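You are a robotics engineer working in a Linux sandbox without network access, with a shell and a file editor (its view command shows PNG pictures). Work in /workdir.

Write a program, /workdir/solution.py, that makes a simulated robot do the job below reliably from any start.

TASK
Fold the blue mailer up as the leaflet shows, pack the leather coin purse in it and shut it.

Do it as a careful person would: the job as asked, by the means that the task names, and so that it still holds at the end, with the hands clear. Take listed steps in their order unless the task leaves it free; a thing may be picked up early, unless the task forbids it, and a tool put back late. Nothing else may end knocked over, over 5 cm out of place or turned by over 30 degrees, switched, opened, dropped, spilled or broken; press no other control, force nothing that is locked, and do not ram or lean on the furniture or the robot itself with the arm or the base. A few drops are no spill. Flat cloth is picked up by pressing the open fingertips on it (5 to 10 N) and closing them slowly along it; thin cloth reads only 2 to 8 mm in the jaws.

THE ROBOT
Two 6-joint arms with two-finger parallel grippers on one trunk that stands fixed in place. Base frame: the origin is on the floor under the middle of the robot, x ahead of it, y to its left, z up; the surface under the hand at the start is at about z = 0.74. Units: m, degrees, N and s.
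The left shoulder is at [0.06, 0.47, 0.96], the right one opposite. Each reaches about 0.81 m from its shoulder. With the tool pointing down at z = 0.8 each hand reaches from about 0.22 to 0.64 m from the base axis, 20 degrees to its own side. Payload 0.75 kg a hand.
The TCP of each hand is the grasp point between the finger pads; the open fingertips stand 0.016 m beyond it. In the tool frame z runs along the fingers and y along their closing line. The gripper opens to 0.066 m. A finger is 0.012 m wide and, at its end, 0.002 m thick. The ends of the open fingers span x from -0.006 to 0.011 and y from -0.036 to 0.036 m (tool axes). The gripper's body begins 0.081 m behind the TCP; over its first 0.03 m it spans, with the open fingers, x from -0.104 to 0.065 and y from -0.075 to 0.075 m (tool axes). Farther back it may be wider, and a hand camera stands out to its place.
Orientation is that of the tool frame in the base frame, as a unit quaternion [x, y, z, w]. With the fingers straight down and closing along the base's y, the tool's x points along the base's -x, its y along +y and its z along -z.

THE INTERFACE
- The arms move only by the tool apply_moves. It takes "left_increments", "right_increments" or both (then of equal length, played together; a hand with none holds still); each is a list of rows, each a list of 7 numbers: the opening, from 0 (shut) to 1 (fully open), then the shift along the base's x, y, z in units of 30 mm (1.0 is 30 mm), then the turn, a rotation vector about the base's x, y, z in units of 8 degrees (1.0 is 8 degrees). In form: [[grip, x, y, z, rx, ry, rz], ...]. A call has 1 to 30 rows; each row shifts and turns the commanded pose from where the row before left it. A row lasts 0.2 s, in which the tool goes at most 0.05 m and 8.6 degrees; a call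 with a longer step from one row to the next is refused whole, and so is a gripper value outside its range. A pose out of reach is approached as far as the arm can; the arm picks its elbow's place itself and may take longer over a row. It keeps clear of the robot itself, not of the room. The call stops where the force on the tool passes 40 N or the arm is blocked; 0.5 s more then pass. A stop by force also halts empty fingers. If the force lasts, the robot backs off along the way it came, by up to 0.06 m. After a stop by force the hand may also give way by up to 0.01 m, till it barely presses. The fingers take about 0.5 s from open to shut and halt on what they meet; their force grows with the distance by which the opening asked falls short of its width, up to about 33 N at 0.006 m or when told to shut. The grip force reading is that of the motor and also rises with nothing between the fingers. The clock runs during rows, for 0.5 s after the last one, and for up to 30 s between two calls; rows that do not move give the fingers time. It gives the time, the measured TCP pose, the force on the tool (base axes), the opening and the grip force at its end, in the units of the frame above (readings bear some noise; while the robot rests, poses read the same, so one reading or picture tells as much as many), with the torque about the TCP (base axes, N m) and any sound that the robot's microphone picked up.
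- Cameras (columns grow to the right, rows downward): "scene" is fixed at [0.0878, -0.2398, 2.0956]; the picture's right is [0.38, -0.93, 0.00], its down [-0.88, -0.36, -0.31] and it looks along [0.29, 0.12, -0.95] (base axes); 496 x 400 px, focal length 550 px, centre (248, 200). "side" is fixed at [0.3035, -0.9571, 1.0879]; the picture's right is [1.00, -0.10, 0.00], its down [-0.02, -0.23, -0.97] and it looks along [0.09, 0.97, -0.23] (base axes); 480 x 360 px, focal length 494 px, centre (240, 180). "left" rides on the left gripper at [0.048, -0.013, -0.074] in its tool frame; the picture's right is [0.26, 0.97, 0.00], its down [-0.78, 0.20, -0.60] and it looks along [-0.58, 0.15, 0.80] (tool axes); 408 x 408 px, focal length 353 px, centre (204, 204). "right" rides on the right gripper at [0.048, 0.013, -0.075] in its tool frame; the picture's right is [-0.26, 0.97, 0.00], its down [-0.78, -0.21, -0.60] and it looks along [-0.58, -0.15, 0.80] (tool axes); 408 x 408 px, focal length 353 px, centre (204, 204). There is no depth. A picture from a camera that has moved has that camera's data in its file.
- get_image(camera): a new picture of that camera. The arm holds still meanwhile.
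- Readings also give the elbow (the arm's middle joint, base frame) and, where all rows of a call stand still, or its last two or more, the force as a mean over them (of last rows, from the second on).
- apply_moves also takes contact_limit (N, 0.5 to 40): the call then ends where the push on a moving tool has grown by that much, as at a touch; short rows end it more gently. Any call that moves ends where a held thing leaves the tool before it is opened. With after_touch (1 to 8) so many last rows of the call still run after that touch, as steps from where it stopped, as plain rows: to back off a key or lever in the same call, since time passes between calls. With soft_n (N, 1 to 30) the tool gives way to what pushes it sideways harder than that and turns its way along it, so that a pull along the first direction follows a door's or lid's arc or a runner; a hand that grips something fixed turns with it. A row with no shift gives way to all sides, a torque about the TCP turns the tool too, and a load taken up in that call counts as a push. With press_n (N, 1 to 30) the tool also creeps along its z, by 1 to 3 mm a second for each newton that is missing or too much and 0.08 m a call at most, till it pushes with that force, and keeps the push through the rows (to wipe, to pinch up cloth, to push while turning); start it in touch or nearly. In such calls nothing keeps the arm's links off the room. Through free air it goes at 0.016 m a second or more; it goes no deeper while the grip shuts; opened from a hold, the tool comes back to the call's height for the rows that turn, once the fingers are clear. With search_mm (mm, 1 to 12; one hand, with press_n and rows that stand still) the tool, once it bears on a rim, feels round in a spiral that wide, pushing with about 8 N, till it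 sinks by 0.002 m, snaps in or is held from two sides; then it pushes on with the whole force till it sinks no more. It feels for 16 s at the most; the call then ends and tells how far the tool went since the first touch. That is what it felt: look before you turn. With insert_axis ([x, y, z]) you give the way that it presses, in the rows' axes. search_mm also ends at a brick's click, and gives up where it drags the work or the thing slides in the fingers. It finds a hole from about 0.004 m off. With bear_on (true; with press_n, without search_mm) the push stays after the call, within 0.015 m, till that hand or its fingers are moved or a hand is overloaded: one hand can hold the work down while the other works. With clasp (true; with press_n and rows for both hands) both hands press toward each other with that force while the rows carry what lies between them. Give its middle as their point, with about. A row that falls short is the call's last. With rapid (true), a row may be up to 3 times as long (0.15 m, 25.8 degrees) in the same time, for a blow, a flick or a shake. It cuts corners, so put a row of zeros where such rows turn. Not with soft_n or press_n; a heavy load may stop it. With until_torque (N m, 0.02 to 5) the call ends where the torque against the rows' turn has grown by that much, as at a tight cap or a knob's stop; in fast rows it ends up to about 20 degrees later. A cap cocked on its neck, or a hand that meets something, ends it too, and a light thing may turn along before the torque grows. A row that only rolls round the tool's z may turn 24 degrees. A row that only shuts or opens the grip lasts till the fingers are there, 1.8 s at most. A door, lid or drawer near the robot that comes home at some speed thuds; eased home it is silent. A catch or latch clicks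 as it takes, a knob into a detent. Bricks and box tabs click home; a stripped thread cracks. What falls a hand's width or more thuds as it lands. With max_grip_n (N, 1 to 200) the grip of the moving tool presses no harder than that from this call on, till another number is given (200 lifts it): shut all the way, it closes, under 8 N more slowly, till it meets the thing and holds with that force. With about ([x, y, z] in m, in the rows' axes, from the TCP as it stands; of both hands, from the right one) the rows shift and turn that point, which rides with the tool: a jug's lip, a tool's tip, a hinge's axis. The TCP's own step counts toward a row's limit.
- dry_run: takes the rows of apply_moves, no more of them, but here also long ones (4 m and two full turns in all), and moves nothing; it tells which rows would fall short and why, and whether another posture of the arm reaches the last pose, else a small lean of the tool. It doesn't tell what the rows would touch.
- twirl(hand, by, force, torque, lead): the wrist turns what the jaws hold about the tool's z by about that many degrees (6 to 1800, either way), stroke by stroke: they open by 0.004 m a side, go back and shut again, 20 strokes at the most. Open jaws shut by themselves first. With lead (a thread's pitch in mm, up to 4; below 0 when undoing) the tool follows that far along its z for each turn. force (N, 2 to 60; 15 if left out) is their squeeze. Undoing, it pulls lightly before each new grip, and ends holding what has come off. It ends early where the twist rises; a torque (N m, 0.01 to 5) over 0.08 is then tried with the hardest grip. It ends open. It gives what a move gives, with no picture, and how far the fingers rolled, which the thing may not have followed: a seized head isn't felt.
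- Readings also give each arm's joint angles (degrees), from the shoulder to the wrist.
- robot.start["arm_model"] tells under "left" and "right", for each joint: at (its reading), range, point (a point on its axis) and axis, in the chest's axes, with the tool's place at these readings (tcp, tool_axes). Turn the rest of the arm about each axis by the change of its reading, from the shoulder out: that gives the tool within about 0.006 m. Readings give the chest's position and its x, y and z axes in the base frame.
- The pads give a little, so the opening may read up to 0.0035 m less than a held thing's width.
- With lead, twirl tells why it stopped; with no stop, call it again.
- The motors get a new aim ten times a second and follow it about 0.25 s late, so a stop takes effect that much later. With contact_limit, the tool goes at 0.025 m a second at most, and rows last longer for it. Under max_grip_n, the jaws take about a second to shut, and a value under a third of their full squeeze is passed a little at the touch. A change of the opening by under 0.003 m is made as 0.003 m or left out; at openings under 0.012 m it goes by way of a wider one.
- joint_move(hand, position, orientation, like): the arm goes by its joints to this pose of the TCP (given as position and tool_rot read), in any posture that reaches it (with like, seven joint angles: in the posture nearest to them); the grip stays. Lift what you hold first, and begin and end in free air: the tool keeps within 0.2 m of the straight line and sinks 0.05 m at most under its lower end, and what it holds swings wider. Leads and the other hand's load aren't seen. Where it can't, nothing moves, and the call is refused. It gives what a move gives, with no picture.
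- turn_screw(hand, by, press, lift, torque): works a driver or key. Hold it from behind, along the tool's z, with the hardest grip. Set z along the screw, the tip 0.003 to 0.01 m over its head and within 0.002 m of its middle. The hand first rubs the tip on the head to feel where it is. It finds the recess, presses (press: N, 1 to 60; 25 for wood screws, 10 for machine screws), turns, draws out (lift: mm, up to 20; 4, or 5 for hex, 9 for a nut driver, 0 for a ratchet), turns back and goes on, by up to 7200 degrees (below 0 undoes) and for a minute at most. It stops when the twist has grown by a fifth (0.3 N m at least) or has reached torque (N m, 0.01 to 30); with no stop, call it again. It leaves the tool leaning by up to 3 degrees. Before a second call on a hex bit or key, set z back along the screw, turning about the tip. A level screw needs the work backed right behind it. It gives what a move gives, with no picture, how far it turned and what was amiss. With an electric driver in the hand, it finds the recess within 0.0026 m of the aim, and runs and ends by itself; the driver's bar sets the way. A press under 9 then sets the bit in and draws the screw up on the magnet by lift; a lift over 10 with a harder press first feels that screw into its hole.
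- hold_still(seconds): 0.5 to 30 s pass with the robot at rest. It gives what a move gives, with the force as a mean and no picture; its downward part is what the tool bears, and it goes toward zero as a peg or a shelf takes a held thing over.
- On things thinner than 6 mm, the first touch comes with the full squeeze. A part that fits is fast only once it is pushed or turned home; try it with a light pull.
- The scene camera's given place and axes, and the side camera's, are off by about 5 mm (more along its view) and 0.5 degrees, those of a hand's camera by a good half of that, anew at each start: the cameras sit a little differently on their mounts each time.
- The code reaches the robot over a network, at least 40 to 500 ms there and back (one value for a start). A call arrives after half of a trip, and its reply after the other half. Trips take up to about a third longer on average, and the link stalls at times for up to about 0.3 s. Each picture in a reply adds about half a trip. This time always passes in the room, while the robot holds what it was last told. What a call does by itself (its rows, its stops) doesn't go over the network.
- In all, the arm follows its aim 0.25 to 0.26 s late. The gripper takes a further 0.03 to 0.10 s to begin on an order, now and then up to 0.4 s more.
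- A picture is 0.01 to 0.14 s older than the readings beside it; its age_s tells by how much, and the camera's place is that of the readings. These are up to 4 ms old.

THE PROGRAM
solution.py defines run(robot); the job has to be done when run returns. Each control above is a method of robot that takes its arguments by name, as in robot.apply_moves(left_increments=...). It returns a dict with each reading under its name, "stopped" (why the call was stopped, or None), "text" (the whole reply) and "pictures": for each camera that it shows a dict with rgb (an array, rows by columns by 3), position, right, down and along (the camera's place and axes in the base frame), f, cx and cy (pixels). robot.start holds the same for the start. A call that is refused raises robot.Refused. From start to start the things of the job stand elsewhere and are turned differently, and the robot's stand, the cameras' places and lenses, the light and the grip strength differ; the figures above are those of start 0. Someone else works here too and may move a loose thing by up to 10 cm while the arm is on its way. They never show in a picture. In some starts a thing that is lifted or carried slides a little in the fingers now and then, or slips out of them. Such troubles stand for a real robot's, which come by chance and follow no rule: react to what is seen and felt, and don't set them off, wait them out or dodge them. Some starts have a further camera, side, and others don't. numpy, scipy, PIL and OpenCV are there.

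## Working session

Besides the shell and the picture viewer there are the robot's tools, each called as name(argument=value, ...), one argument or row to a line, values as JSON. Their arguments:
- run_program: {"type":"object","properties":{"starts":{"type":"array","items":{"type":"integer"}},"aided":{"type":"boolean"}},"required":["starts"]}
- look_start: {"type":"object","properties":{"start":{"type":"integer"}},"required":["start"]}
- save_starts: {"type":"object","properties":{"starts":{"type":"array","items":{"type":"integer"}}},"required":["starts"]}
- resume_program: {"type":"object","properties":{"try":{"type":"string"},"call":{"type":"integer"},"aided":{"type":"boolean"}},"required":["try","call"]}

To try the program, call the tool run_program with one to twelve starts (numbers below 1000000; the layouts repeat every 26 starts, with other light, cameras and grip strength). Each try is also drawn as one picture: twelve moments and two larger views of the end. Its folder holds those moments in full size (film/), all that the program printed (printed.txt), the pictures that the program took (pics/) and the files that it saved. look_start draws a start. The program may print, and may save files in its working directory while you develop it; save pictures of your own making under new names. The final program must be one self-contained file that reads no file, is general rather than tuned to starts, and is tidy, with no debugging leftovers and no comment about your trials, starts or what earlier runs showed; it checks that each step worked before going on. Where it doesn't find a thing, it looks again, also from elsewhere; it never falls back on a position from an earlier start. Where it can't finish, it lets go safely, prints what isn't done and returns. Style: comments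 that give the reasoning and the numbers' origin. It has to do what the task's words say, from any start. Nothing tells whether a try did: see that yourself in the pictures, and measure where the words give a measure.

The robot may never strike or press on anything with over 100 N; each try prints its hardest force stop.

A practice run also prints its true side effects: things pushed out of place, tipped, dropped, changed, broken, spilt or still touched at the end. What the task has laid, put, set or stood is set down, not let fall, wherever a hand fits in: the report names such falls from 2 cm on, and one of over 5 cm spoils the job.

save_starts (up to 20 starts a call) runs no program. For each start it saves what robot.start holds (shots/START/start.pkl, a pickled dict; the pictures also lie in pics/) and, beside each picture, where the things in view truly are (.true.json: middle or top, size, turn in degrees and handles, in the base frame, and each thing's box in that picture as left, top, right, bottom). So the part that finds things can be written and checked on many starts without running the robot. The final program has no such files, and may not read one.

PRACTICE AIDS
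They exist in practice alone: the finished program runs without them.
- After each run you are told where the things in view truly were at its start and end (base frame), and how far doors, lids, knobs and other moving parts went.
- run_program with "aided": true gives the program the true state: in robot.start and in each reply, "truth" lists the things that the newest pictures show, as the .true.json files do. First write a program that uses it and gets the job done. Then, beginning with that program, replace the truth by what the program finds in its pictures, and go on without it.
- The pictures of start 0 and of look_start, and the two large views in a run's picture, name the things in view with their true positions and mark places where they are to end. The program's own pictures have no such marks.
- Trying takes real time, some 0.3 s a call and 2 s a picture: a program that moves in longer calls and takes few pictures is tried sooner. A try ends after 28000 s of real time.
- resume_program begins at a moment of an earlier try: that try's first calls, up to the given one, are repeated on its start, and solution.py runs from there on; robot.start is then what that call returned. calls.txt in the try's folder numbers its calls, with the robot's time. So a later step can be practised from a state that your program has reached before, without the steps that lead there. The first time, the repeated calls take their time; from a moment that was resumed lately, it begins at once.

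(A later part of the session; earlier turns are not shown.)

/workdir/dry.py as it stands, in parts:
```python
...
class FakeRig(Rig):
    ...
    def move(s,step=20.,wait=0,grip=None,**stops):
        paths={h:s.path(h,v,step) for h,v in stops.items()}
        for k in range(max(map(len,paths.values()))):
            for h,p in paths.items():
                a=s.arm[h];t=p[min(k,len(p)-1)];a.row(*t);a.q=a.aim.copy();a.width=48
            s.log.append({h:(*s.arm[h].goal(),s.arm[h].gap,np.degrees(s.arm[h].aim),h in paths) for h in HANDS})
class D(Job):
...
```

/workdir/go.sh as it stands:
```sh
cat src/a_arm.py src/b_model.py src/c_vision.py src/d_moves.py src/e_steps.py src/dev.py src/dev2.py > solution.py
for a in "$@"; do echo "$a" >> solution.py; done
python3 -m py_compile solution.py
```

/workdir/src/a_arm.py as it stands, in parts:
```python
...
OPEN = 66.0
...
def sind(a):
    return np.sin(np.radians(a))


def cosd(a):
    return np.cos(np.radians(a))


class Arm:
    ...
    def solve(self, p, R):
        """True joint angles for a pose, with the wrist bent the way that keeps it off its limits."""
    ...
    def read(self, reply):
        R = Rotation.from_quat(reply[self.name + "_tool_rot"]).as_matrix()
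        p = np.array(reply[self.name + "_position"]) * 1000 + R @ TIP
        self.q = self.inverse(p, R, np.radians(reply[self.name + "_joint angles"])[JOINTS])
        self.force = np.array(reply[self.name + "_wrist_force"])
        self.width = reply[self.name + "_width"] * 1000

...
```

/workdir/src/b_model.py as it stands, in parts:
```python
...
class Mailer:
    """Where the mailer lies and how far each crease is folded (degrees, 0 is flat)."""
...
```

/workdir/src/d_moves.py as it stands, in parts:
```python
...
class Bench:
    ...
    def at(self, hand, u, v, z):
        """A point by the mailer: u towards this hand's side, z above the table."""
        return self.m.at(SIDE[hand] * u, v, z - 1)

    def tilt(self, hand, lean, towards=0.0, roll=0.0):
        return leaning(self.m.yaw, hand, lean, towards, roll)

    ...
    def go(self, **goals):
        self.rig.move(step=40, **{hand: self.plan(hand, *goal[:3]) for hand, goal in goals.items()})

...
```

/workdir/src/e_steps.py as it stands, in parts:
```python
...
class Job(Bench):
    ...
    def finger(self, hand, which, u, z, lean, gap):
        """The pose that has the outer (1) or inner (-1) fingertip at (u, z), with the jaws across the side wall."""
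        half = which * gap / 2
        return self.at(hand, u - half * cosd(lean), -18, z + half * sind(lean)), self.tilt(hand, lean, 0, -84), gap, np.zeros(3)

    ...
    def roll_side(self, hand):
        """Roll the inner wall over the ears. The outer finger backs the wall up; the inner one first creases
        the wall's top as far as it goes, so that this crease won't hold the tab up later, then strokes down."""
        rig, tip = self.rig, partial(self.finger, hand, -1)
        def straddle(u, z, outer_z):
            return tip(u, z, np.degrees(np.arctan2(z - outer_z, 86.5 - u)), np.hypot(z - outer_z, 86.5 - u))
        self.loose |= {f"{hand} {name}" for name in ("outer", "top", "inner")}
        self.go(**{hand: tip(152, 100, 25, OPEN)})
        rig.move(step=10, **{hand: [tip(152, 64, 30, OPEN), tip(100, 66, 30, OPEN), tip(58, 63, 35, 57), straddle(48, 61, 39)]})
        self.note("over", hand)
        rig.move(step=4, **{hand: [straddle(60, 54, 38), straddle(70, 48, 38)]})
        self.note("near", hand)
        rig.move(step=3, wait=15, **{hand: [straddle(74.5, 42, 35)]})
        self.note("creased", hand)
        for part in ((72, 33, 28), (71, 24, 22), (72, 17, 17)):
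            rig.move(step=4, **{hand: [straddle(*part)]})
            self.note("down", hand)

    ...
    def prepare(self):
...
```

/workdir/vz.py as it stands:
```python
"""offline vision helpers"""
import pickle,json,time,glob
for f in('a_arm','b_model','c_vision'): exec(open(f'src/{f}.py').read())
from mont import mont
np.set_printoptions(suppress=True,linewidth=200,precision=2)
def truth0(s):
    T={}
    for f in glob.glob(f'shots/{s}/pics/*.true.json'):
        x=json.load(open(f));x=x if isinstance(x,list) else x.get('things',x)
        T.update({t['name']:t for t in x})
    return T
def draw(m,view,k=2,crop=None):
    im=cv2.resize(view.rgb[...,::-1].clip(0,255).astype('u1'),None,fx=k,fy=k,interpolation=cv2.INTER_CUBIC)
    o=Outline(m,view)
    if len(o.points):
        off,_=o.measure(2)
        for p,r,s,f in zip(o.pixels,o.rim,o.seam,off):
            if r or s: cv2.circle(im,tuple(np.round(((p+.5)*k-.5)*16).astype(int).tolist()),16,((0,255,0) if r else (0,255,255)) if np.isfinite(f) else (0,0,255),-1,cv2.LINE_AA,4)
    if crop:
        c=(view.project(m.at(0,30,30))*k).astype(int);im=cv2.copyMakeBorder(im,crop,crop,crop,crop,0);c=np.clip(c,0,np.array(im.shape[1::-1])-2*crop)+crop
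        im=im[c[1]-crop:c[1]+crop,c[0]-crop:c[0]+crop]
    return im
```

```bash
cd /workdir && cat src/a_arm.py src/b_model.py
```

```text
import re
from copy import copy
from functools import lru_cache, partial
from itertools import product

import numpy as np
import cv2
from scipy.optimize import least_squares
from scipy.spatial import ConvexHull
from scipy.spatial.transform import Rotation

# Lengths are in mm throughout; only the calls to the robot use metres.
HANDS = ("left", "right")
SIDE = {"left": -1, "right": 1}       # the end of the mailer that each hand is nearer to
TABLE = 740.0
PLATE = (188.0, 960.0)                # the robot keeps its hands out of x and z below these
UP = np.array([0.0, 0.0, 1.0])
TIP = np.array([5.0, 0.0, 16.0])      # middle of the shut fingertips, tool frame
CAMERA = {"left": np.array([48.0, -13, -74]), "right": np.array([48.0, 13, -75])}      # tool frame
CAMERA_AXIS = {"left": np.array([-0.58, 0.15, 0.8]), "right": np.array([-0.58, -0.15, 0.8])}
OPEN = 66.0
STIFFNESS = np.array([150.0, 280.0, 280.0, 25.0, 80.0, 25.0])   # of the joints, N m / rad
SAG = np.array([0, 0.19, 0.15, 0.7, 0.5, 0])                     # degrees per N m of gravity
FRICTION = np.array([0.18, 0.43, 0.45, 0.14, 0.26, 0.2])         # degrees by which a turning joint trails
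FRICTION_PER_LOAD = np.array([0, 0.12, 0, 0, 0, 0])
JOINTS = [0, 1, 3, 4, 5, 6]           # the third of the seven readings is a dummy


class Failed(Exception):
    """A step did not go as planned."""


def unit(v):
    v = np.asarray(v, float)
    return v / np.linalg.norm(v)


def turn(rotvec):
    return cv2.Rodrigues(np.asarray(rotvec, float))[0]


def rotvec(matrix):
    return Rotation.from_matrix(matrix).as_rotvec()


def axes(z, x_hint):
    """Tool orientation with the fingers along z and the camera's side towards x_hint."""
    z = unit(z)
    x = unit(np.asarray(x_hint, float) - z * (z @ x_hint))
    return np.column_stack([x, np.cross(z, x), z])


def sind(a):
    return np.sin(np.radians(a))


def cosd(a):
    return np.cos(np.radians(a))


class Arm:
    def __init__(self, start, name):
        self.name = name
        model = start["arm_model"][name]
        chest = np.array([0.0, 0.0, start["chest position"][2]]) * 1000
        self.q_model = np.radians(model["at"])[JOINTS]
        self.points = np.array(model["point"])[JOINTS] * 1000 + chest
        self.axes = np.array([unit(model["axis"][j]) for j in JOINTS])
        self.limits = np.radians(model["range"])[JOINTS]
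        self.tool = Rotation.from_matrix(np.array(model["tool_axes"]).T).as_matrix()
        self.tip = np.array(model["tcp"]) * 1000 + chest + self.tool @ TIP
        self.offset = np.zeros(6)     # true joint angles minus the read ones
        self.mount = np.zeros(6)      # how the camera sits off its given place: mm and degrees
        self.read(start)
        self.forget_command()
        self.gap = OPEN

    def forward(self, q, jacobian=False):
        R, t = np.eye(3), np.zeros(3)
        points, directions = np.zeros((6, 3)), np.zeros((6, 3))
        for j in range(6):
            points[j], directions[j] = R @ self.points[j] + t, R @ self.axes[j]
            R = R @ turn(self.axes[j] * (q[j] - self.q_model[j]))
            t = points[j] - R @ self.points[j]
        p, R = R @ self.tip + t, R @ self.tool
        if jacobian:
            self.joints = points
            return p, R, np.vstack([np.cross(directions, p - points).T, directions.T])
        return p, R

    def inverse(self, p, R, q):
        scale = np.array([1, 1, 1, 200, 200, 200.0])
        q = q.copy()
        for _ in range(60):
            p1, R1, J = self.forward(q, True)
            error = np.r_[p - p1, rotvec(R @ R1.T)] * scale
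            if np.abs(error).max() < 0.01:
                break
            J = J * scale[:, None]
            step = np.linalg.solve(J.T @ J + 4 * np.eye(6), J.T @ error)
            q += step * min(1, 0.3 / np.abs(step).max())
        return q

    def solve(self, p, R):
        """True joint angles for a pose, with the wrist bent the way that keeps it off its limits."""
        bearing = np.arctan2(p[1] - self.points[0][1], p[0] - self.points[0][0])
        q = self.q_model.copy()
        q[0] += np.sign(self.axes[0][2]) * (bearing - np.arctan2(*(self.tip - self.points[0])[1::-1]))
        p0, R0 = self.forward(q)
        for t in (0.33, 0.67, 1):
            q = self.inverse(p0 + t * (p - p0), turn(t * rotvec(R @ R0.T)) @ R0, q)
        if q[4] < 0:
            q = q * (1, 1, 1, 1, -1, 1) + (0, 0, 0, np.pi, 0, np.pi)
        q[3:] = (q[3:] + np.pi) % (2 * np.pi) - np.pi
        return q

    def reaches(self, p, R, bend=18):
        """Whether a pose can be held with the elbow and the wrist both bent and no joint at its limit."""
        q = self.solve(p, R)
        tip = self.forward(q, True)[0]
        inside = ((q > self.limits[:, 0] + 0.05) & (q < self.limits[:, 1] - 0.05)).all()
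        return inside and np.linalg.norm(tip - p) < 1 and q[4] > np.radians(bend) and np.linalg.norm(self.joints[4] - self.joints[1]) < 585

    def placed(self, q, p):
        """The joint angles that bring the fingertips to p with the wrist joints left as they are."""
        q = q.copy()
        for _ in range(12):
            tip, _, J = self.forward(q, True)
            if np.abs(p - tip).max() < 0.05:
                break
            step = np.linalg.solve(J[:3, :3].T @ J[:3, :3] + 100 * np.eye(3), J[:3, :3].T @ (p - tip))
            q[:3] += step * min(1, 0.3 / np.abs(step).max())
        return q

    def route(self, q0, q1):
        """Poses on a straight line between two postures. The wrist joints turn evenly, so that the wrist
        neither stretches out on the way nor meets its limits."""
        p0, p1 = self.forward(q0)[0], self.forward(q1)[0]
        n = int(max(1, np.ceil(np.linalg.norm(p1 - p0) / 25), np.ceil(np.degrees(np.abs(q1 - q0).max()) / 7)))
        return [self.forward(self.placed(q0 + (q1 - q0) * t, p0 + (p1 - p0) * t)) for t in np.arange(1, n + 1) / n]

    def read(self, reply):
        R = Rotation.from_quat(reply[self.name + "_tool_rot"]).as_matrix()
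        p = np.array(reply[self.name + "_position"]) * 1000 + R @ TIP
        self.q = self.inverse(p, R, np.radians(reply[self.name + "_joint angles"])[JOINTS])
        self.force = np.array(reply[self.name + "_wrist_force"])
        self.width = reply[self.name + "_width"] * 1000

    def forget_command(self):
        self.way, self.push = np.zeros(6), np.zeros(3)
        self.guess_command()

    def guess_command(self):
        """A row that falls short leaves the command where the arm got to."""
        self.aim, self.anchor, self.exact = self.q.copy(), self.q.copy(), False
        self.command = self.forward(self.aim + self.lead())

    def pose(self):
        return self.forward(self.q + self.offset)

    def goal(self):
        return self.forward(self.aim + self.offset)

    def lead(self):
        """How far the command has to lead the joints: their sag under gravity, friction and push."""
        p, R, J = self.forward(self.aim, True)
        shoulder, elbow, wrist = self.joints[[1, 2, 4]]
        load = np.zeros(6)
        for centre, kg, n in (((shoulder + elbow) / 2, 0.8, 2), ((elbow + wrist) / 2, 0.75, 3), (wrist + 90 * R[:, 2], 0.75, 6)):
            load[:n] += (np.cross(centre - self.joints, -9.81e-3 * kg * UP) * J[3:].T).sum(1)[:n]
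        drag = FRICTION + FRICTION_PER_LOAD * np.abs(load)
        return np.radians(self.way * drag - SAG * load) + J[:3].T @ self.push / 1000 / STIFFNESS

    def row(self, p, R, gap, push):
        """The row that brings the true fingertips to (p, R), pushing there with this force."""
        self.push = push
        self.aim = self.inverse(p, R, self.aim + self.offset) - self.offset
        # Play of 0.05 degrees keeps the lead from flipping on a joint that barely moves.
        play = np.radians(0.05)
        moved = np.abs(self.aim - self.anchor) > play
        self.way[moved] = np.sign(self.aim - self.anchor)[moved]
        self.anchor = np.clip(self.anchor, self.aim - play, self.aim + play)
        p1, R1 = self.forward(self.aim + self.lead())
        p0, R0 = self.command
        shift, spin = (p1 - R1 @ TIP) - (p0 - R0 @ TIP), np.degrees(rotvec(R1 @ R0.T))
        scale = min(1, 49 / (np.linalg.norm(shift) + 1e-9), 8.5 / (np.linalg.norm(spin) + 1e-9))
        # The robot counts in 0.1 mm and 0.01 degrees; rounding here keeps both sums alike.
        shift, spin = np.round(shift * scale, 1), np.round(spin * scale, 2)
        R1 = turn(np.radians(spin)) @ R0
        self.command = (p0 - R0 @ TIP + shift + R1 @ TIP, R1)
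        self.gap = gap
        return [float(v) for v in (gap / OPEN, *shift / 30, *spin / 8)]


def glide(start, end, step=20.0, degrees=7.5):
    """Evenly spaced (tip, orientation, gap, push) from start, exclusive, to end."""
    (p0, R0, _, f0), (p1, R1, gap, f1) = start, end
    spin = rotvec(R1 @ R0.T)
    n = int(max(1, np.ceil(np.linalg.norm(p1 - p0) / step), np.ceil(np.degrees(np.linalg.norm(spin)) / degrees)))
    return [(p0 + (p1 - p0) * k / n, turn(spin * k / n) @ R0, gap, f0 + (f1 - f0) * k / n) for k in range(1, n + 1)]


class Rig:
    def __init__(self, robot):
        self.robot = robot
        self.arm = {h: Arm(robot.start, h) for h in HANDS}
        self.reply = robot.start
        self.slipped, self.clicks = False, 0

    def path(self, hand, stops, step):
        arm = self.arm[hand]
        last, rows = (*arm.goal(), arm.gap, arm.push), []
        for stop in stops:
            stop = tuple(stop) + (None,) * (4 - len(stop))
            stop = (np.asarray(stop[0], float),) + tuple(b if a is None else a for a, b in zip(stop[1:], last[1:]))
            rows += glide(last, stop, step)
            last = stop
        return rows

    def move(self, step=20.0, wait=0, grip=None, **stops):
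        """Take the hands through their lists of (tip[, orientation[, gap[, push]]])."""
        paths = {h: self.path(h, s, step) for h, s in stops.items()}
        n = max(map(len, paths.values())) + wait
        done = 0
        while done < n:
            batch = range(done, min(n, done + 30))
            args = {h + "_increments": [self.arm[h].row(*path[min(k, len(path) - 1)]) for k in batch] for h, path in paths.items()}
            if grip:
                args["max_grip_n"] = grip
            self.reply = self.robot.apply_moves(**args)
            for arm in self.arm.values():
                arm.read(self.reply)
            done = batch.stop
            self.clicks += "click" in self.reply["text"]
            stopped = self.reply["stopped"]
            if stopped:
                # A stop resets the command of both arms, so one that was holding has to press anew.
                for h, arm in self.arm.items():
                    paths.setdefault(h, [(*arm.goal(), arm.gap, arm.push)])
                    arm.forget_command()
                if "left the tool" not in stopped:
                    raise Failed("the move was " + stopped)
                # A flap that folds away between the jaws counts as a slip, too: go on from that row.
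                self.slipped = True
                row = re.search(r"row (\d+)", stopped)
                done = min(n - 1, batch.start + int(row[1])) if row else batch.start
            for h in paths:
                if h + " hand out of reach" in self.reply["text"]:
                    self.arm[h].guess_command()
                    raise Failed(f"the {h} hand could not reach")

    def jump(self, hand, p, R):
        """A move by the joints; it also tells exactly which pose the robot is commanded to."""
        arm = self.arm[hand]
        aim = arm.inverse(p, R, arm.q + arm.offset) - arm.offset
        p1, R1 = arm.forward(aim)
        position, quaternion = np.round((p1 - R1 @ TIP) / 1000, 4), Rotation.from_matrix(R1).as_quat()
        self.reply = self.robot.joint_move(hand=hand, position=position.tolist(), orientation=quaternion.tolist())
        arm.read(self.reply)
        arm.forget_command()
        arm.command, arm.exact = (position * 1000 + R1 @ TIP, R1), True

    def picture(self, camera):
        return self.robot.get_image(camera=camera)["pictures"][camera]


# ---------------------------------------------------------------- the mailer
# Coordinates on the flat blank: u runs to the right along the base, v from its middle towards the
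# lid. The outlines were measured in the hand cameras' pictures; the card is 2 mm thick.
def mirrored(half):
    return half + [(-u, v) for u, v in half[::-1] if u]


def make_panels():
    """name: (parent, a point of the crease, direction away from the crease, outline)."""
    panels = {
        "base": (None, (0, 0), (0, 0), mirrored([(87, -51.2), (87, 51.2)])),
        "front": ("base", (0, -51.2), (0, -1), mirrored([(0, -88), (7.4, -91.2), (10.5, -98.6), (84.2, -98.6), (84.2, -51.2)])),
        "back": ("base", (0, 51.2), (0, 1), mirrored([(84.2, 51.2), (84.2, 98.6)])),
        "lid": ("back", (0, 98.6), (0, 1), mirrored([(77.1, 98.6), (77.1, 198.4)])),
        "tuck": ("lid", (0, 198.4), (0, 1), mirrored([(72, 198.4), (72, 219), (70.3, 227), (66, 234), (59, 238.7), (51, 240.3)])),
    }
    ear = [(84.2, 54.2), (126, 54.2), (130, 58), (130, 81), (105, 95.4), (84.2, 96.7)]
    wing = [(77.1, 101.3), (88, 106), (96, 113.3), (106.4, 127.8), (114.8, 143.5), (114.8, 180), (77.1, 192.5)]
    for hand, s in SIDE.items():
        for name, parent, u0, outline in (
                ("front ear", "front", 84.2, [(u, -v) for u, v in ear]),
                ("back ear", "back", 84.2, ear),
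                ("wing", "lid", 77.1, wing),
                ("outer", "base", 87, [(87, -52.2), (134.6, -52.2), (134.6, 52.2), (87, 52.2)]),
                ("top", hand + " outer", 134.6, [(134.6, -48.7), (140.2, -48.7), (140.2, 48.7), (134.6, 48.7)]),
                ("inner", hand + " top", 140.2, [(140.2, -48.4), (185.5, -45.5), (185.5, 45.5), (140.2, 48.4)])):
            panels[hand + " " + name] = (parent, (s * u0, 0), (s, 0), [(s * u, v) for u, v in outline])
    return panels


PANELS = make_panels()


def rim(panel, spacing):
    """Points along a panel's outline, in flat coordinates."""
    corners = np.array([(u, v, 0.0) for u, v in PANELS[panel][3]])
    return np.vstack([np.linspace(a, b, int(np.linalg.norm(b - a) / spacing) + 1, endpoint=False)
                      for a, b in zip(corners, np.roll(corners, -1, 0))])


def sheet(panel):
    """Points all over a panel, in flat coordinates."""
    outline = np.array(PANELS[panel][3], np.float32)
    (u0, v0), (u1, v1) = outline.min(0), outline.max(0)
    inside = [(u, v, 0.0) for u in np.arange(u0 + 4, u1, 9) for v in np.arange(v0 + 4, v1, 9)
              if cv2.pointPolygonTest(outline, (float(u), float(v)), False) > 0]
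    return np.vstack([rim(panel, 5)] + inside)


SHEETS = {panel: sheet(panel) for panel in PANELS}


class Mailer:
    """Where the mailer lies and how far each crease is folded (degrees, 0 is flat)."""

    def __init__(self, x, y, yaw):
        self.x, self.y, self.yaw = x, y, yaw
        self.fold = dict.fromkeys(list(PANELS)[1:], 0.0)

    def copy(self):
        twin = Mailer(self.x, self.y, self.yaw)
        twin.fold = dict(self.fold)
        return twin

    def frame(self, panel="base", folds=None, parent_frame=None):
        """(R, t) that take a panel's flat coordinates, height from its mid-plane, into the room."""
        parent, crease, away, _ = PANELS[panel]
        if parent is None:
            return turn(UP * np.radians(self.yaw)), np.array([self.x, self.y, TABLE + 1])
        R, t = parent_frame or self.frame(parent, folds)
        angle = (folds or {}).get(panel, self.fold[panel])
        hinge, crease = turn(np.radians(angle) * np.array([away[1], -away[0], 0.0])), np.array([*crease, 0.0])
        return R @ hinge, t + R @ (crease - hinge @ crease)

    def frames(self):
        frames = {}
        for panel, (parent, *_) in PANELS.items():
            frames[panel] = self.frame(panel, None, frames.get(parent))
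        return frames

    def at(self, u, v, height, panel="base", folds=None):
        R, t = self.frame(panel, folds)
        return t + R @ (u, v, height)

    def polygons(self):
        return [np.array(PANELS[panel][3]) @ R[:, :2].T + t for panel, (R, t) in self.frames().items()]

    def cloud(self):
        return np.vstack([SHEETS[panel] @ R.T + t for panel, (R, t) in self.frames().items()])


# ---------------------------------------------------------------- the hand's shape
def block(*spans):
    return np.array(np.meshgrid(*spans), float).reshape(3, -1).T


@lru_cache(None)
def hand_parts(gap):
    """(corners, face equations) of convex pieces that cover the hand, from its fingertips in tool axes."""
    finger = np.array([(0, 0, 16), (10, 0, 16), (0, 2, 16), (10, 2, 16), (-28, 5, -50), (20, 4, -29), (-28, 33, -50),
                       (20, 23, -29), (-25, 5, -70), (20, 5, -70), (-25, 42, -70), (20, 42, -70)]) + (0, gap / 2, 0)
    parts = [finger, finger * (1, -1, 1),
             block((-30, 25), (-75, 75), (-111, -70)),      # the fingers' rail
             block((-104, -25), (-23, 23), (-135, -81)),    # a bracket on the far side
             block((25, 65), (-28, 28), (-111, -66)),       # the camera
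             block((-45, 45), (-35, 35), (-200, -111))]     # motor and wrist
    return [(part - TIP, ConvexHull(part - TIP).equations) for part in parts]


def hand_cloud(p, R, gap):
    points = [(part[:, None] * t + part * (1 - t)).reshape(-1, 3) for part, _ in hand_parts(round(gap)) for t in (0.2, 0.5)]
    return np.unique(np.vstack(points).round(), axis=0) @ R.T + p


def clearance(cloud, p, R, gap):
    """How far the hand is from the cloud, the table and the robot's own base plate."""
    parts = hand_parts(round(gap))
    local = (cloud - p) @ R
    local = local[(np.abs(local - (-25, 0, -95)) < (125, 110, 135)).all(1)]
    room = [(local @ faces[:, :3].T + faces[:, 3]).max(1).min(initial=25.0) - 1 for _, faces in parts]
    corners = np.vstack([part for part, _ in parts]) @ R.T + p
    return min(*room, corners[:, 2].min() - TABLE, np.maximum(corners[:, 0] - PLATE[0], corners[:, 2] - PLATE[1]).min())
```

```bash
cd /workdir && sed -n 288,324p src/e_steps.py; cat src/dev.py src/dev2.py; cat dry.py
```

```text
        p, R, _ = self.on_lid()
        pivot, axis = self.m.at(0, -51.2, 0), self.m.frame()[0][:, 0]
        def stop(angle):
            tip = turn(np.radians(angle) * axis)
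            return pivot + tip @ (p - pivot), tip @ R
        rig.move(step=10, wait=10, left=[stop(a) for a in np.linspace(4, 40, 10)])
        self.note("tipped", "left")
        rig.move(step=10, left=[stop(a) for a in np.linspace(35, 18, 4)])
        self.rise("right", (0, 0, 25), (60, 0, 20))
        rig.move(step=10, left=[stop(a) for a in np.linspace(15, 0, 4)])
        rig.move(wait=3, left=[self.on_lid(gap=40)])
        rig.move(left=[self.on_lid(gap=40, back=70)])
        self.m.fold["front"] = rest_angle(40)

    def lift_front(self):
        self.hold("right", 20, -11, 42, -90)
        self.fold("left", "front", "front", (-38, -98.6), (-1, 0), 15, 76, 9, gap=40, dwell=3, load=4, late_roll=12)
        self.rise("right", (0, 0, 20))

    def front_wall(self):
        self.hold("right", 115, 5, 44)
        self.fold("left", "front", "front", (-30, -98.6), (-1, 0), 15, 140, 9, gap=0, dwell=20, load=4, late_roll=15)
        self.rise("right", (0, 0, 20))

    # -------- ears and side walls
    def ear(self, hand, wall, top=150):
        """One finger sweeps the ear round, low down, so that the wall hardly leans. From square on the
        other finger backs the wall up and the jaws squeeze the ear towards it."""
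        m, rig, s, panel = self.m, self.rig, SIDE[hand], f"{hand} {wall} ear"
        behind = 1 if wall == "back" else -1
        B = m.frame()[0]
        def stop(angle, off=0.0):
            radius, z, lean = (np.interp(angle, (70, 150), ends) for ends in ((27, 20), (10, 24), (50, 62)))
            folds = {panel: angle, wall: np.interp(angle, (60, 95), (m.fold[wall], min(90, m.fold[wall] + 5)))}
            pad = m.at(s * (84.2 + radius), behind * (50.2 + z), -1 - off, panel, folds) + 3 * s * sind(min(angle, 90)) * B[:, 0]
            gap = 44 if angle < 88 else max(12, 2.2 + radius * sind(angle) + np.interp(angle, (112, 135), (8, 0)))
            return pad + behind * gap / 2 * B[:, 1], self.tilt(hand, lean), gap


# ---------------- development only
import pickle, os, sys
np.set_printoptions(suppress=True, linewidth=200, precision=1)
RESUME = None
def short(n):
    n = n.replace('blue mailer ', '').replace('lid wing', 'wing').replace('wall top', 'top').replace(' wall', '').replace(' flap', '')
    return {'blue mailer': 'base', 'leather coin purse': 'purse'}.get(n, n)
def load_log(name):
    L = []
    with open(f'/workdir/runs/{name}/log.pkl', 'rb') as f:
        while True:
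            try: L.append(pickle.load(f))
            except EOFError: return L
def key(r): return str(r["left_joint angles"] + r["right_joint angles"] if "left_joint angles" in r else [np.round(p["position"], 4).tolist() for p in r["pictures"].values()])
class Spy:
    def __init__(s, robot):
        s.robot = robot; s.start = robot.start; s.Refused = robot.Refused; s.n = 0; s.ex = None; s.truth = {}; s.fresh = []
        s.out = open('out.txt', 'w'); s.f = open('log.pkl', 'wb'); s.state = None; s.last = robot.start
        if robot.start.get('time_s', 9) > 1:      # resumed: find the saved state of that moment
            import glob
            for name in sorted(glob.glob('/workdir/runs/*/state*.key'))[::-1]:
                if open(name).read() == key(robot.start): break
            else: name = f'/workdir/runs/{RESUME[0]}/state{RESUME[1]}.key'
            s.state = pickle.load(open(name[:-3] + 'pkl', 'rb')); s.n = int(re.search(r'state(\d+)', name)[1]); s.say('resumed', name)
            s.start = s.state['start']; s.truth = s.state['truth']
        pickle.dump(s.start, s.f); s.see(robot.start)
    def see(s, r):
        for t in r.get('truth', []): s.truth[short(t['name'])] = t
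        if 'truth' in r: s.fresh = [short(t['name']) for t in r['truth']]
    def __getattr__(s, name):
        def f(**kw):
            try: r = getattr(s.robot, name)(**kw)
            except s.robot.Refused as e: r = dict(refused=str(e))
            s.n += 1
            if 'rig' in s.__dict__: r['arms'] = {h: (a.aim.copy(), a.way.copy(), a.push.copy(), a.lead()) for h, a in s.rig.arm.items()}
            pickle.dump((s.n, name, kw, r), s.f); s.f.flush()
            if 'refused' in r: s.say('REFUSED', name, r['refused'][:200]); raise s.robot.Refused(r['refused'])
            s.see(r); s.last = r
            if name != 'get_image':
                ex = [l for l in r['text'].split('\n') if l and not l.startswith(('left_', 'right_', 'time_s', 'chest', 'stops so far', 'every row')) and 'joints allow a turn' not in l]
                if ex and ex != s.ex: s.say('TEXT', str(ex)[:200])
                s.ex = ex
            return r
        return f
    def say(s, *a): print(s.n, *a, file=s.out, flush=True)
    def angles(s):
        ab = lambda n: ''.join(w[0] for w in n.split()).upper() if ' ' in n else n
        return ' '.join(f"{ab(n)}={t['now']:.0f}{'' if n in s.fresh else '?'}" for n, t in sorted(s.truth.items()) if 'now' in t and s.changed(n, t['now']))
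    def changed(s, n, a):
        shown = s.__dict__.setdefault('shown', {})
        if abs(shown.get(n, 0) - a) >= 1.5: shown[n] = a; return True
    def mailer(s, old=None):
        b = s.truth['base']; m = Mailer(b['centre'][0] * 1000, b['centre'][1] * 1000, b['yaw'])
        if old and 'base' not in s.fresh: m.x, m.y, m.yaw = old.x, old.y, old.yaw
        for n in m.fold:
            if n in s.truth: m.fold[n] = s.truth[n]['now']
        N = [n for n in m.fold if n in s.fresh]
        def chain(n): return [] if n == 'base' else chain(PANELS[n][0]) + [n]
        H = sorted({a for n in N for a in chain(n) if a not in s.fresh})
        x0 = np.array([m.x, m.y, m.yaw] + [m.fold[n] for n in H], float)
        def res(x):
            m.x, m.y, m.yaw = x[:3]; m.fold.update(zip(H, x[3:])); r = list(0.03 * (x - x0))
            for n in N:
                u, v = PANELS[n][1]; v = v or {'front ear': -74.9, 'back ear': 74.9, 'wing': 148.5}.get(n.split(' ', 1)[-1], 0)
                r += list(m.at(u, v, 0, n) - np.array(s.truth[n]['pivot']) * 1000)
                if 'inner' in n: r += list(m.at(np.sign(u) * 163, 0, 0, n) - np.array(s.truth[n]['centre']) * 1000)
            return np.array(r)
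        if len(N) >= 4 and not b.get('tilt', 0) > 3:
            x = x0.copy()
            for _ in range(6):
                r = res(x); x = x - np.linalg.lstsq(np.array([(res(x + e * .01) - r) / .01 for e in np.eye(len(x))]).T, r, rcond=None)[0]
            res(x)
            for n in H:
                if n in s.truth: s.truth[n] = dict(s.truth[n], now=m.fold[n])
        return m
RESCUE = True
class X(Job):
    """job with logging; the truth only checks (and, with RESCUE, repairs) what the pictures gave"""
    def __init__(s, robot):
        s.sp = Spy(robot); Job.__init__(s, s.sp); s.sp.rig = s.rig; s.tm = None; s.aided = 'truth' in robot.start; s.lf = open('looks.pkl', 'wb'); s.k = 0
        if s.sp.state:
            st = s.sp.state
            for h in HANDS: s.arm[h].__dict__.update(st['arm'][h])
            s.__dict__.update(st['job']); s.m = Mailer(0, 0, 0); s.m.__dict__.update(st['m']); s.rig.clicks = st['clicks']
    def true(s):
        s.raw = s.sp.mailer(s.__dict__.get('raw')); t = s.raw.copy()
        if 'gauge' not in s.__dict__: s.gauge = (s.m.yaw - t.yaw, np.array([t.x, t.y, 0]), np.array([s.m.x, s.m.y, 0])); s.sp.say('gauge', s.gauge[0], s.gauge[2] - s.gauge[1])
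        t.x, t.y, _ = turn(UP * np.radians(s.gauge[0])) @ (np.array([t.x, t.y, 0]) - s.gauge[1]) + s.gauge[2]; t.yaw += s.gauge[0]
        return t
    def view(s, c):
        v = Job.view(s, c); v.cam = c; v.n = s.sp.n; v.place0 = v.place.copy(); return v
    def update(s, views):
        import time
        before, loose, t = s.m.copy(), sorted(s.loose), time.process_time()
        if s.aided: s.tm = s.true()
        pickle.dump(dict(views=[(v.cam, v.n, v.place0) for v in views], before=before.__dict__, loose=loose, truth=s.tm and s.tm.__dict__, fresh=s.sp.fresh, holder=s.holder), s.lf); s.lf.flush()
        d = Job.update(s, views); m, tm = s.m, s.tm
        ab = lambda n: ''.join(w[0] for w in n.split()).upper() if ' ' in n else n
        if not s.aided:
            s.sp.say('look %.0f %.0f %.1f' % (m.x, m.y, m.yaw), ' '.join(f'{ab(n)}={a:.0f}' for n, a in m.fold.items() if abs(a) > 2.5)); return d
        e = np.array([m.x - tm.x, m.y - tm.y, m.yaw - tm.yaw]); bad = {n: m.fold[n] - tm.fold[n] for n in m.fold if abs(m.fold[n] - tm.fold[n]) > 3}
        s.sp.say('look', e, ' '.join(f'{ab(n)}{a:+.0f}' for n, a in bad.items()), '|', s.sp.angles(), '%.1fs' % (time.process_time() - t))
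        if RESCUE and (np.hypot(*e[:2]) > 8 or max(map(abs, bad.values()), default=0) > 8):
            s.sp.say('RESCUE'); m.fold.update({n: tm.fold[n] for n in bad})
            if np.hypot(*e[:2]) > 8: m.x, m.y, m.yaw = tm.x, tm.y, tm.yaw
        return d
    def save(s):
        job = {k: v for k, v in s.__dict__.items() if k in ('loose', 'purse', 'leaflet', 'holder', 'scene_correction', 'places', 'clicked', 'k', 'gauge')}
        pickle.dump(dict(start=s.sp.start, truth=s.sp.truth, arm={h: s.arm[h].__dict__ for h in HANDS}, m=s.m.__dict__, job=job, clicks=s.rig.clicks), open(f'state{s.sp.n}.pkl', 'wb'))
        open(f'state{s.sp.n}.key', 'w').write(key(s.sp.last))
    def note(s, tag, h=None):
        txt = ''
        if h:
            a = s.arm[h]; B = s.m.frame()[0]
            txt = f"{h[0]} at {B.T @ (a.pose()[0] - s.m.at(0, 0, -1))} err {B.T @ (a.pose()[0] - a.goal()[0])} F {np.round(B.T @ a.force)} w{a.width:.1f}"
        if s.aided and h and 'gauge' in s.__dict__:
            m = s.true(); txt += ' ' + s.sp.angles() + ' | %.0f %.0f %.1f ' % (m.x, m.y, m.yaw) + str(s.sp.truth['base'].get('tilt') or '')
        s.sp.say(tag, txt)

UNTIL = 99; FROM = None
def run(robot):
    j = X(robot)
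    try:
        if not j.sp.state:
            j.prepare()
            j.sp.say('places', np.round(j.places).ravel(), *[np.r_[np.degrees(a.offset), a.mount[:3]] for a in j.arm.values()])
            j.look()
        steps = j.steps()
        if FROM is not None and j.sp.state: j.k = FROM
        while j.k < min(UNTIL, len(steps)):
            j.save(); j.sp.say('=====', j.k, steps[j.k][0], 't=%.0f' % j.rig.reply.get('time_s', 0))
            j.achieve(*steps[j.k]); j.k += 1
        j.save(); j.sp.say('===== END', 't=%.0f' % j.rig.reply.get('time_s', 0))
    except (Failed, robot.Refused) as e:
        j.sp.say('FAILED', e); j.rig.picture('scene')
    except Exception:
        import traceback; j.sp.say(traceback.format_exc())
"""design-time dry run: executes Job steps on a fake rig"""
import pickle
exec(open('vz.py').read());exec(open('src/d_moves.py').read());exec(open('src/e_steps.py').read())
class FakeRobot:
    Refused=ZeroDivisionError
    def __init__(s,st): s.start=st
    def hold_still(s,**k): pass
class FakeRig(Rig):
    def __init__(s,st): super().__init__(FakeRobot(st));s.log=[]
    def jump(s,h,*a): s.arm[h].exact=True
    def move(s,step=20.,wait=0,grip=None,**stops):
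        paths={h:s.path(h,v,step) for h,v in stops.items()}
        for k in range(max(map(len,paths.values()))):
            for h,p in paths.items():
                a=s.arm[h];t=p[min(k,len(p)-1)];a.row(*t);a.q=a.aim.copy();a.width=48
            s.log.append({h:(*s.arm[h].goal(),s.arm[h].gap,np.degrees(s.arm[h].aim),h in paths) for h in HANDS})
class D(Job):
    def __init__(s,n):
        st=pickle.load(open(f'shots/{n}/start.pkl','rb'));Job.__init__(s,FakeRobot(st));s.rig=FakeRig(st);s.arm=s.rig.arm;T=truth0(n)
        b,p=T['blue mailer'],T['leather coin purse'];s.m=Mailer(*np.array(b['centre'][:2])*1000,b['yaw']);s.purse=np.r_[np.array(p['centre'][:2])*1000,p['yaw']]
        s.leaflet=leaflet_foot(View(st['pictures']['scene'],np.eye(4)))
    def view(s,c): return None
    def update(s,v): return 0
    def survey(s): s.aside()
    def spot_purse(s,*a): return s.purse
    def draw_purse(s): Job.draw_purse(s);s.purse=s.purse+75*np.r_[unit(np.array([60,-470])-s.purse[:2]),0];print('(drawn)',end='')
    def note(s,*a): pass
    def packed(s): return True
    def report(s,tag):
        L=s.rig.log;s.rig.log=[];txt=''
        if not L: return ''
        leaf=np.vstack([s.leaflet+(0.72*z,0,z) for z in range(0,260,8)])
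        hh=min(clearance(hand_cloud(*r['left'][:3]),r['right'][0]+0,*r['right'][1:3]) if 0 else hhc(r) for r in L[::3])
        if hh<15: txt+=f' hh{hh:.0f}'
        for h in HANDS:
            M=[r[h] for r in L if r[h][4]]
            if not M: continue
            Q=np.array([r[3] for r in M]);w=0
            for q in Q[::2]: s.arm[h].forward(np.radians(q),True);w=max(w,np.linalg.norm(s.arm[h].joints[4]-s.arm[h].joints[1]))
            lc=min(part_room(leaf,*r[:3]) for r in M[::2]);pl=min(np.maximum(c[:,0]-PLATE[0],c[:,2]-PLATE[1]).min() for c in (hand_cloud(*r[:3]) for r in M[::3]))
            if Q[:,4].min()<15: txt+=f' {h[0]}q5 {Q[:,4].min():.0f}'
            if abs(Q[:,[3,5]]).max()>170: txt+=f' {h[0]}q46 {abs(Q[:,[3,5]]).max():.0f}'
            if w>583: txt+=f' {h[0]}w{w:.0f}'
            if lc<15: txt+=f' {h[0]}leaf{lc:.0f}'
            if pl<5: txt+=f' {h[0]}plate{pl:.0f}'
        return f' [{tag}:{txt}]' if txt else ''
def part_room(cloud,p,R,gap):
    local=(cloud-p)@R
    return min((local@f[:,:3].T+f[:,3]).max(1).min() for _,f in hand_parts(round(gap)))
def hhc(r): return part_room(hand_cloud(*r['left'][:3]),*r['right'][:3])
```

```bash
cd /workdir && cat > t11.py <<'E'
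exec(open('dry.py').read())
j=D(3);j.prepare();print(np.degrees(j.arm['left'].limits).round())
for x in (355,420):
  j.m=Mailer(x,0,-90)
  for roll in (-84,-76,-68):
    print(x,roll,end=': ')
    for a in ((152,100,20,66),(152,64,20,66),(100,66,20,66),(100,66,25,66),(58,63,25,57),(58,63,30,57),(48,61,30,44),(60,54,31,31),(70,48,31,19),(74.5,42,30,14),(72,33,19,15),(72,17,0,15)):
        u,z,lean,gap=a;p=j.at('left',u+gap/2*cosd(lean),-18,z-gap/2*sind(lean))
        q=np.degrees(j.arm['left'].solve(p,j.tilt('left',lean,0,roll))).round()
        print(int(q[5]%360),end=' ')
    print()
E
python3 t11.py
```

```text
[[-175.  175.]
 [-104.   70.]
 [   2.  178.]
 [-175.  175.]
 [-105.  126.]
 [-175.  175.]]
355 -84: 204 198 209 196 206 191 195 189 187 189 218 241 
355 -76: 212 207 217 204 214 199 203 198 196 197 226 249 
355 -68: 220 215 225 212 222 207 211 206 204 205 234 257 
420 -84: 201 197 206 196 204 193 197 193 191 192 215 235 
420 -76: 209 206 215 204 213 202 205 201 199 200 223 243 
420 -68: 218 214 223 213 221 210 213 209 207 209 231 251 
```

```bash
cd /workdir && python3 - <<'E'
s=open('src/e_steps.py').read()
s=s.replace("z + half * sind(lean)), self.tilt(hand, lean, 0, -84), gap, np.zeros(3)","z + half * sind(lean)), self.tilt(hand, lean, 0, -78), gap, np.zeros(3)")
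s=s.replace("""        self.go(**{hand: tip(152, 100, 25, OPEN)})
        rig.move(step=10, **{hand: [tip(152, 64, 30, OPEN), tip(100, 66, 30, OPEN), tip(58, 63, 35, 57), straddle(48, 61, 39)]})""","""        self.go(**{hand: tip(152, 100, 20, OPEN)})
        rig.move(step=10, **{hand: [tip(152, 64, 22, OPEN), tip(100, 66, 25, OPEN), tip(58, 63, 30, 57), straddle(48, 61, 39)]})""")
open('src/e_steps.py','w').write(s)
E
python3 t5.py 3 8; sh go.sh "RESUME=('060_start3',265)" "UNTIL=12"
```

```text
(drawn)(drawn)3 [367.  77. 367.  77. 417.   0. 417.   0.] [lift: hh12] [back: lw589] [pack: rw589]
8 [257.  40. 285.  40. 410.   0. 355.   0.] [lift: hh14 rplate3] [back: lleaf-9] [crease: lleaf10] [fw: lplate2] [earsl: lleaf11 lplate-2] [earsr: rplate-2] [shut: rq46 171]
```

resume_program(
  try="060_start3",
  call=265,
  aided=true,
)

```text
start 3: the program ran to its end; ended at 875 s after 172 calls; force stops 1, the hardest at 40 N; side effects: none; picture: runs/061_start3/film.png
truly, at the start (base frame, m): blue mailer middle [0.441, 0.15, 0.741], turned -82.0 degrees; leather coin purse middle [0.605, -0.085, 0.752], turned -3.0 degrees; blue mailer inside top [0.445, 0.151, 0.742], turned -82.0 degrees; blue mailer left front ear middle [0.353, 0.245, 0.741], turned to -0.0 degrees (shut 90.0, open 0.0); blue mailer left outer wall middle [0.425, 0.26, 0.741], turned to -0.0 degrees (shut 90.0, open 0.0); blue mailer front wall middle [0.368, 0.14, 0.741], turned to 0.0 degrees (shut 90.0, open 0.0); blue mailer left wall top middle [0.421, 0.287, 0.741], turned to -0.0 degrees (shut 90.0, open 0.0); blue mailer left inner wall middle [0.418, 0.312, 0.741], turned to 0.0 degrees (shut 90.0, open 0.0); blue mailer left back ear middle [0.499,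 0.266, 0.741], turned to 0.0 degrees (shut 90.0, open 0.0); blue mailer back wall middle [0.516, 0.161, 0.741], turned to -0.0 degrees (shut 90.0, open 0.0); blue mailer right front ear middle [0.384, 0.035, 0.741], turned to -0.0 degrees (shut 90.0, open 0.0); blue mailer right outer wall middle [0.458, 0.041, 0.741], turned to -0.0 degrees (shut 90.0, open 0.0); blue mailer left lid wing middle [0.576, 0.266, 0.741], turned to 0.0 degrees (shut 90.0, open 0.0); blue mailer right wall top middle [0.462, 0.014, 0.741], turned to 0.0 degrees (shut 90.0, open 0.0); blue mailer lid middle [0.589, 0.172, 0.741], turned to -0.0 degrees (shut 90.0, open 0.0); blue mailer right back ear middle [0.53, 0.056, 0.741], turned to 0.0 degrees (shut 90.0, open 0.0)
truly, at the end (base frame, m): blue mailer middle [0.412, -0.008, 0.741], turned -87.0 degrees; leather coin purse middle [0.498, -0.349, 0.752], turned -91.0 degrees; blue mailer inside top [0.416, -0.008, 0.742], turned -87.0 degrees; blue mailer right inner wall middle [0.418, -0.139, 0.797], turned to 6.7 degrees (shut 90.0, open 0.0); blue mailer left lid wing middle [0.469, 0.089, 0.84], turned to 0.3 degrees (shut 90.0, open 0.0); blue mailer right wall top middle [0.417, -0.134, 0.772], turned to 37.7 degrees (shut 90.0, open 0.0); blue mailer left wall top middle [0.406, 0.112, 0.778], turned to 57.2 degrees (shut 90.0, open 0.0); blue mailer right lid wing middle [0.478, -0.099, 0.84], turned to 0.0 degrees (shut 90.0, open 0.0); blue mailer left inner wall middle [0.407, 0.093, 0.795], turned to 40.2 degrees (shut 90.0, open 0.0); blue mailer right outer wall middle [0.417, -0.114, 0.755], turned to 35.7 degrees (shut 90.0, open 0.0); blue mailer left outer wall middle [0.407, 0.096, 0.758], turned to 45.4 degrees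 (shut 90.0, open 0.0); blue mailer right front ear middle [0.384, -0.095, 0.765], turned to 86.6 degrees (shut 90.0, open 0.0); blue mailer left back ear middle [0.439, 0.08, 0.766], turned to 83.4 degrees (shut 90.0, open 0.0); blue mailer right back ear middle [0.447, -0.091, 0.766], turned to 88.6 degrees (shut 90.0, open 0.0); blue mailer left front ear middle [0.377, 0.075, 0.765], turned to 89.3 degrees (shut 90.0, open 0.0); blue mailer tuck flap middle [0.481, -0.005, 0.908], turned to 0.2 degrees (shut 90.0, open 0.0)
truly, parts that move: blue mailer left front ear turns from 90 (shut) to 0 (open) degrees: -0 at the start, -9.6 to 150.2 on the way, 89.3 at the end; blue mailer left outer wall turns from 90 (shut) to 0 (open) degrees: -0 at the start, -0 to 91.5 on the way, 45.4 at the end; blue mailer front wall turns from 90 (shut) to 0 (open) degrees: 0 at the start, 0 to 142.9 on the way, 85.5 at the end; blue mailer left wall top turns from 90 (shut) to 0 (open) degrees: -0 at the start, -0.1 to 98.8 on the way, 57.2 at the end; blue mailer left inner wall turns from 90 (shut) to 0 (open) degrees: 0 at the start, 0 to 74.5 on the way, 40.2 at the end; blue mailer left back ear turns from 90 (shut) to 0 (open) degrees: 0 at the start, -10 to 147.5 on the way, 83.4 at the end; blue mailer back wall turns from 90 (shut) to 0 (open) degrees: -0 at the start, -0 to 89 on the way, 84 at the end; blue mailer right front ear turns from 90 (shut) to 0 (open) degrees: -0 at the start, -9.6 to 146.1 on the way, 86.6 at the end
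While getting the left wall rolled and locked: the move was stopped in row 2 (left hand): the force on the tool passed its limit at 40 N (the readings are from after the stop); the commanded pose is now the measured one
```

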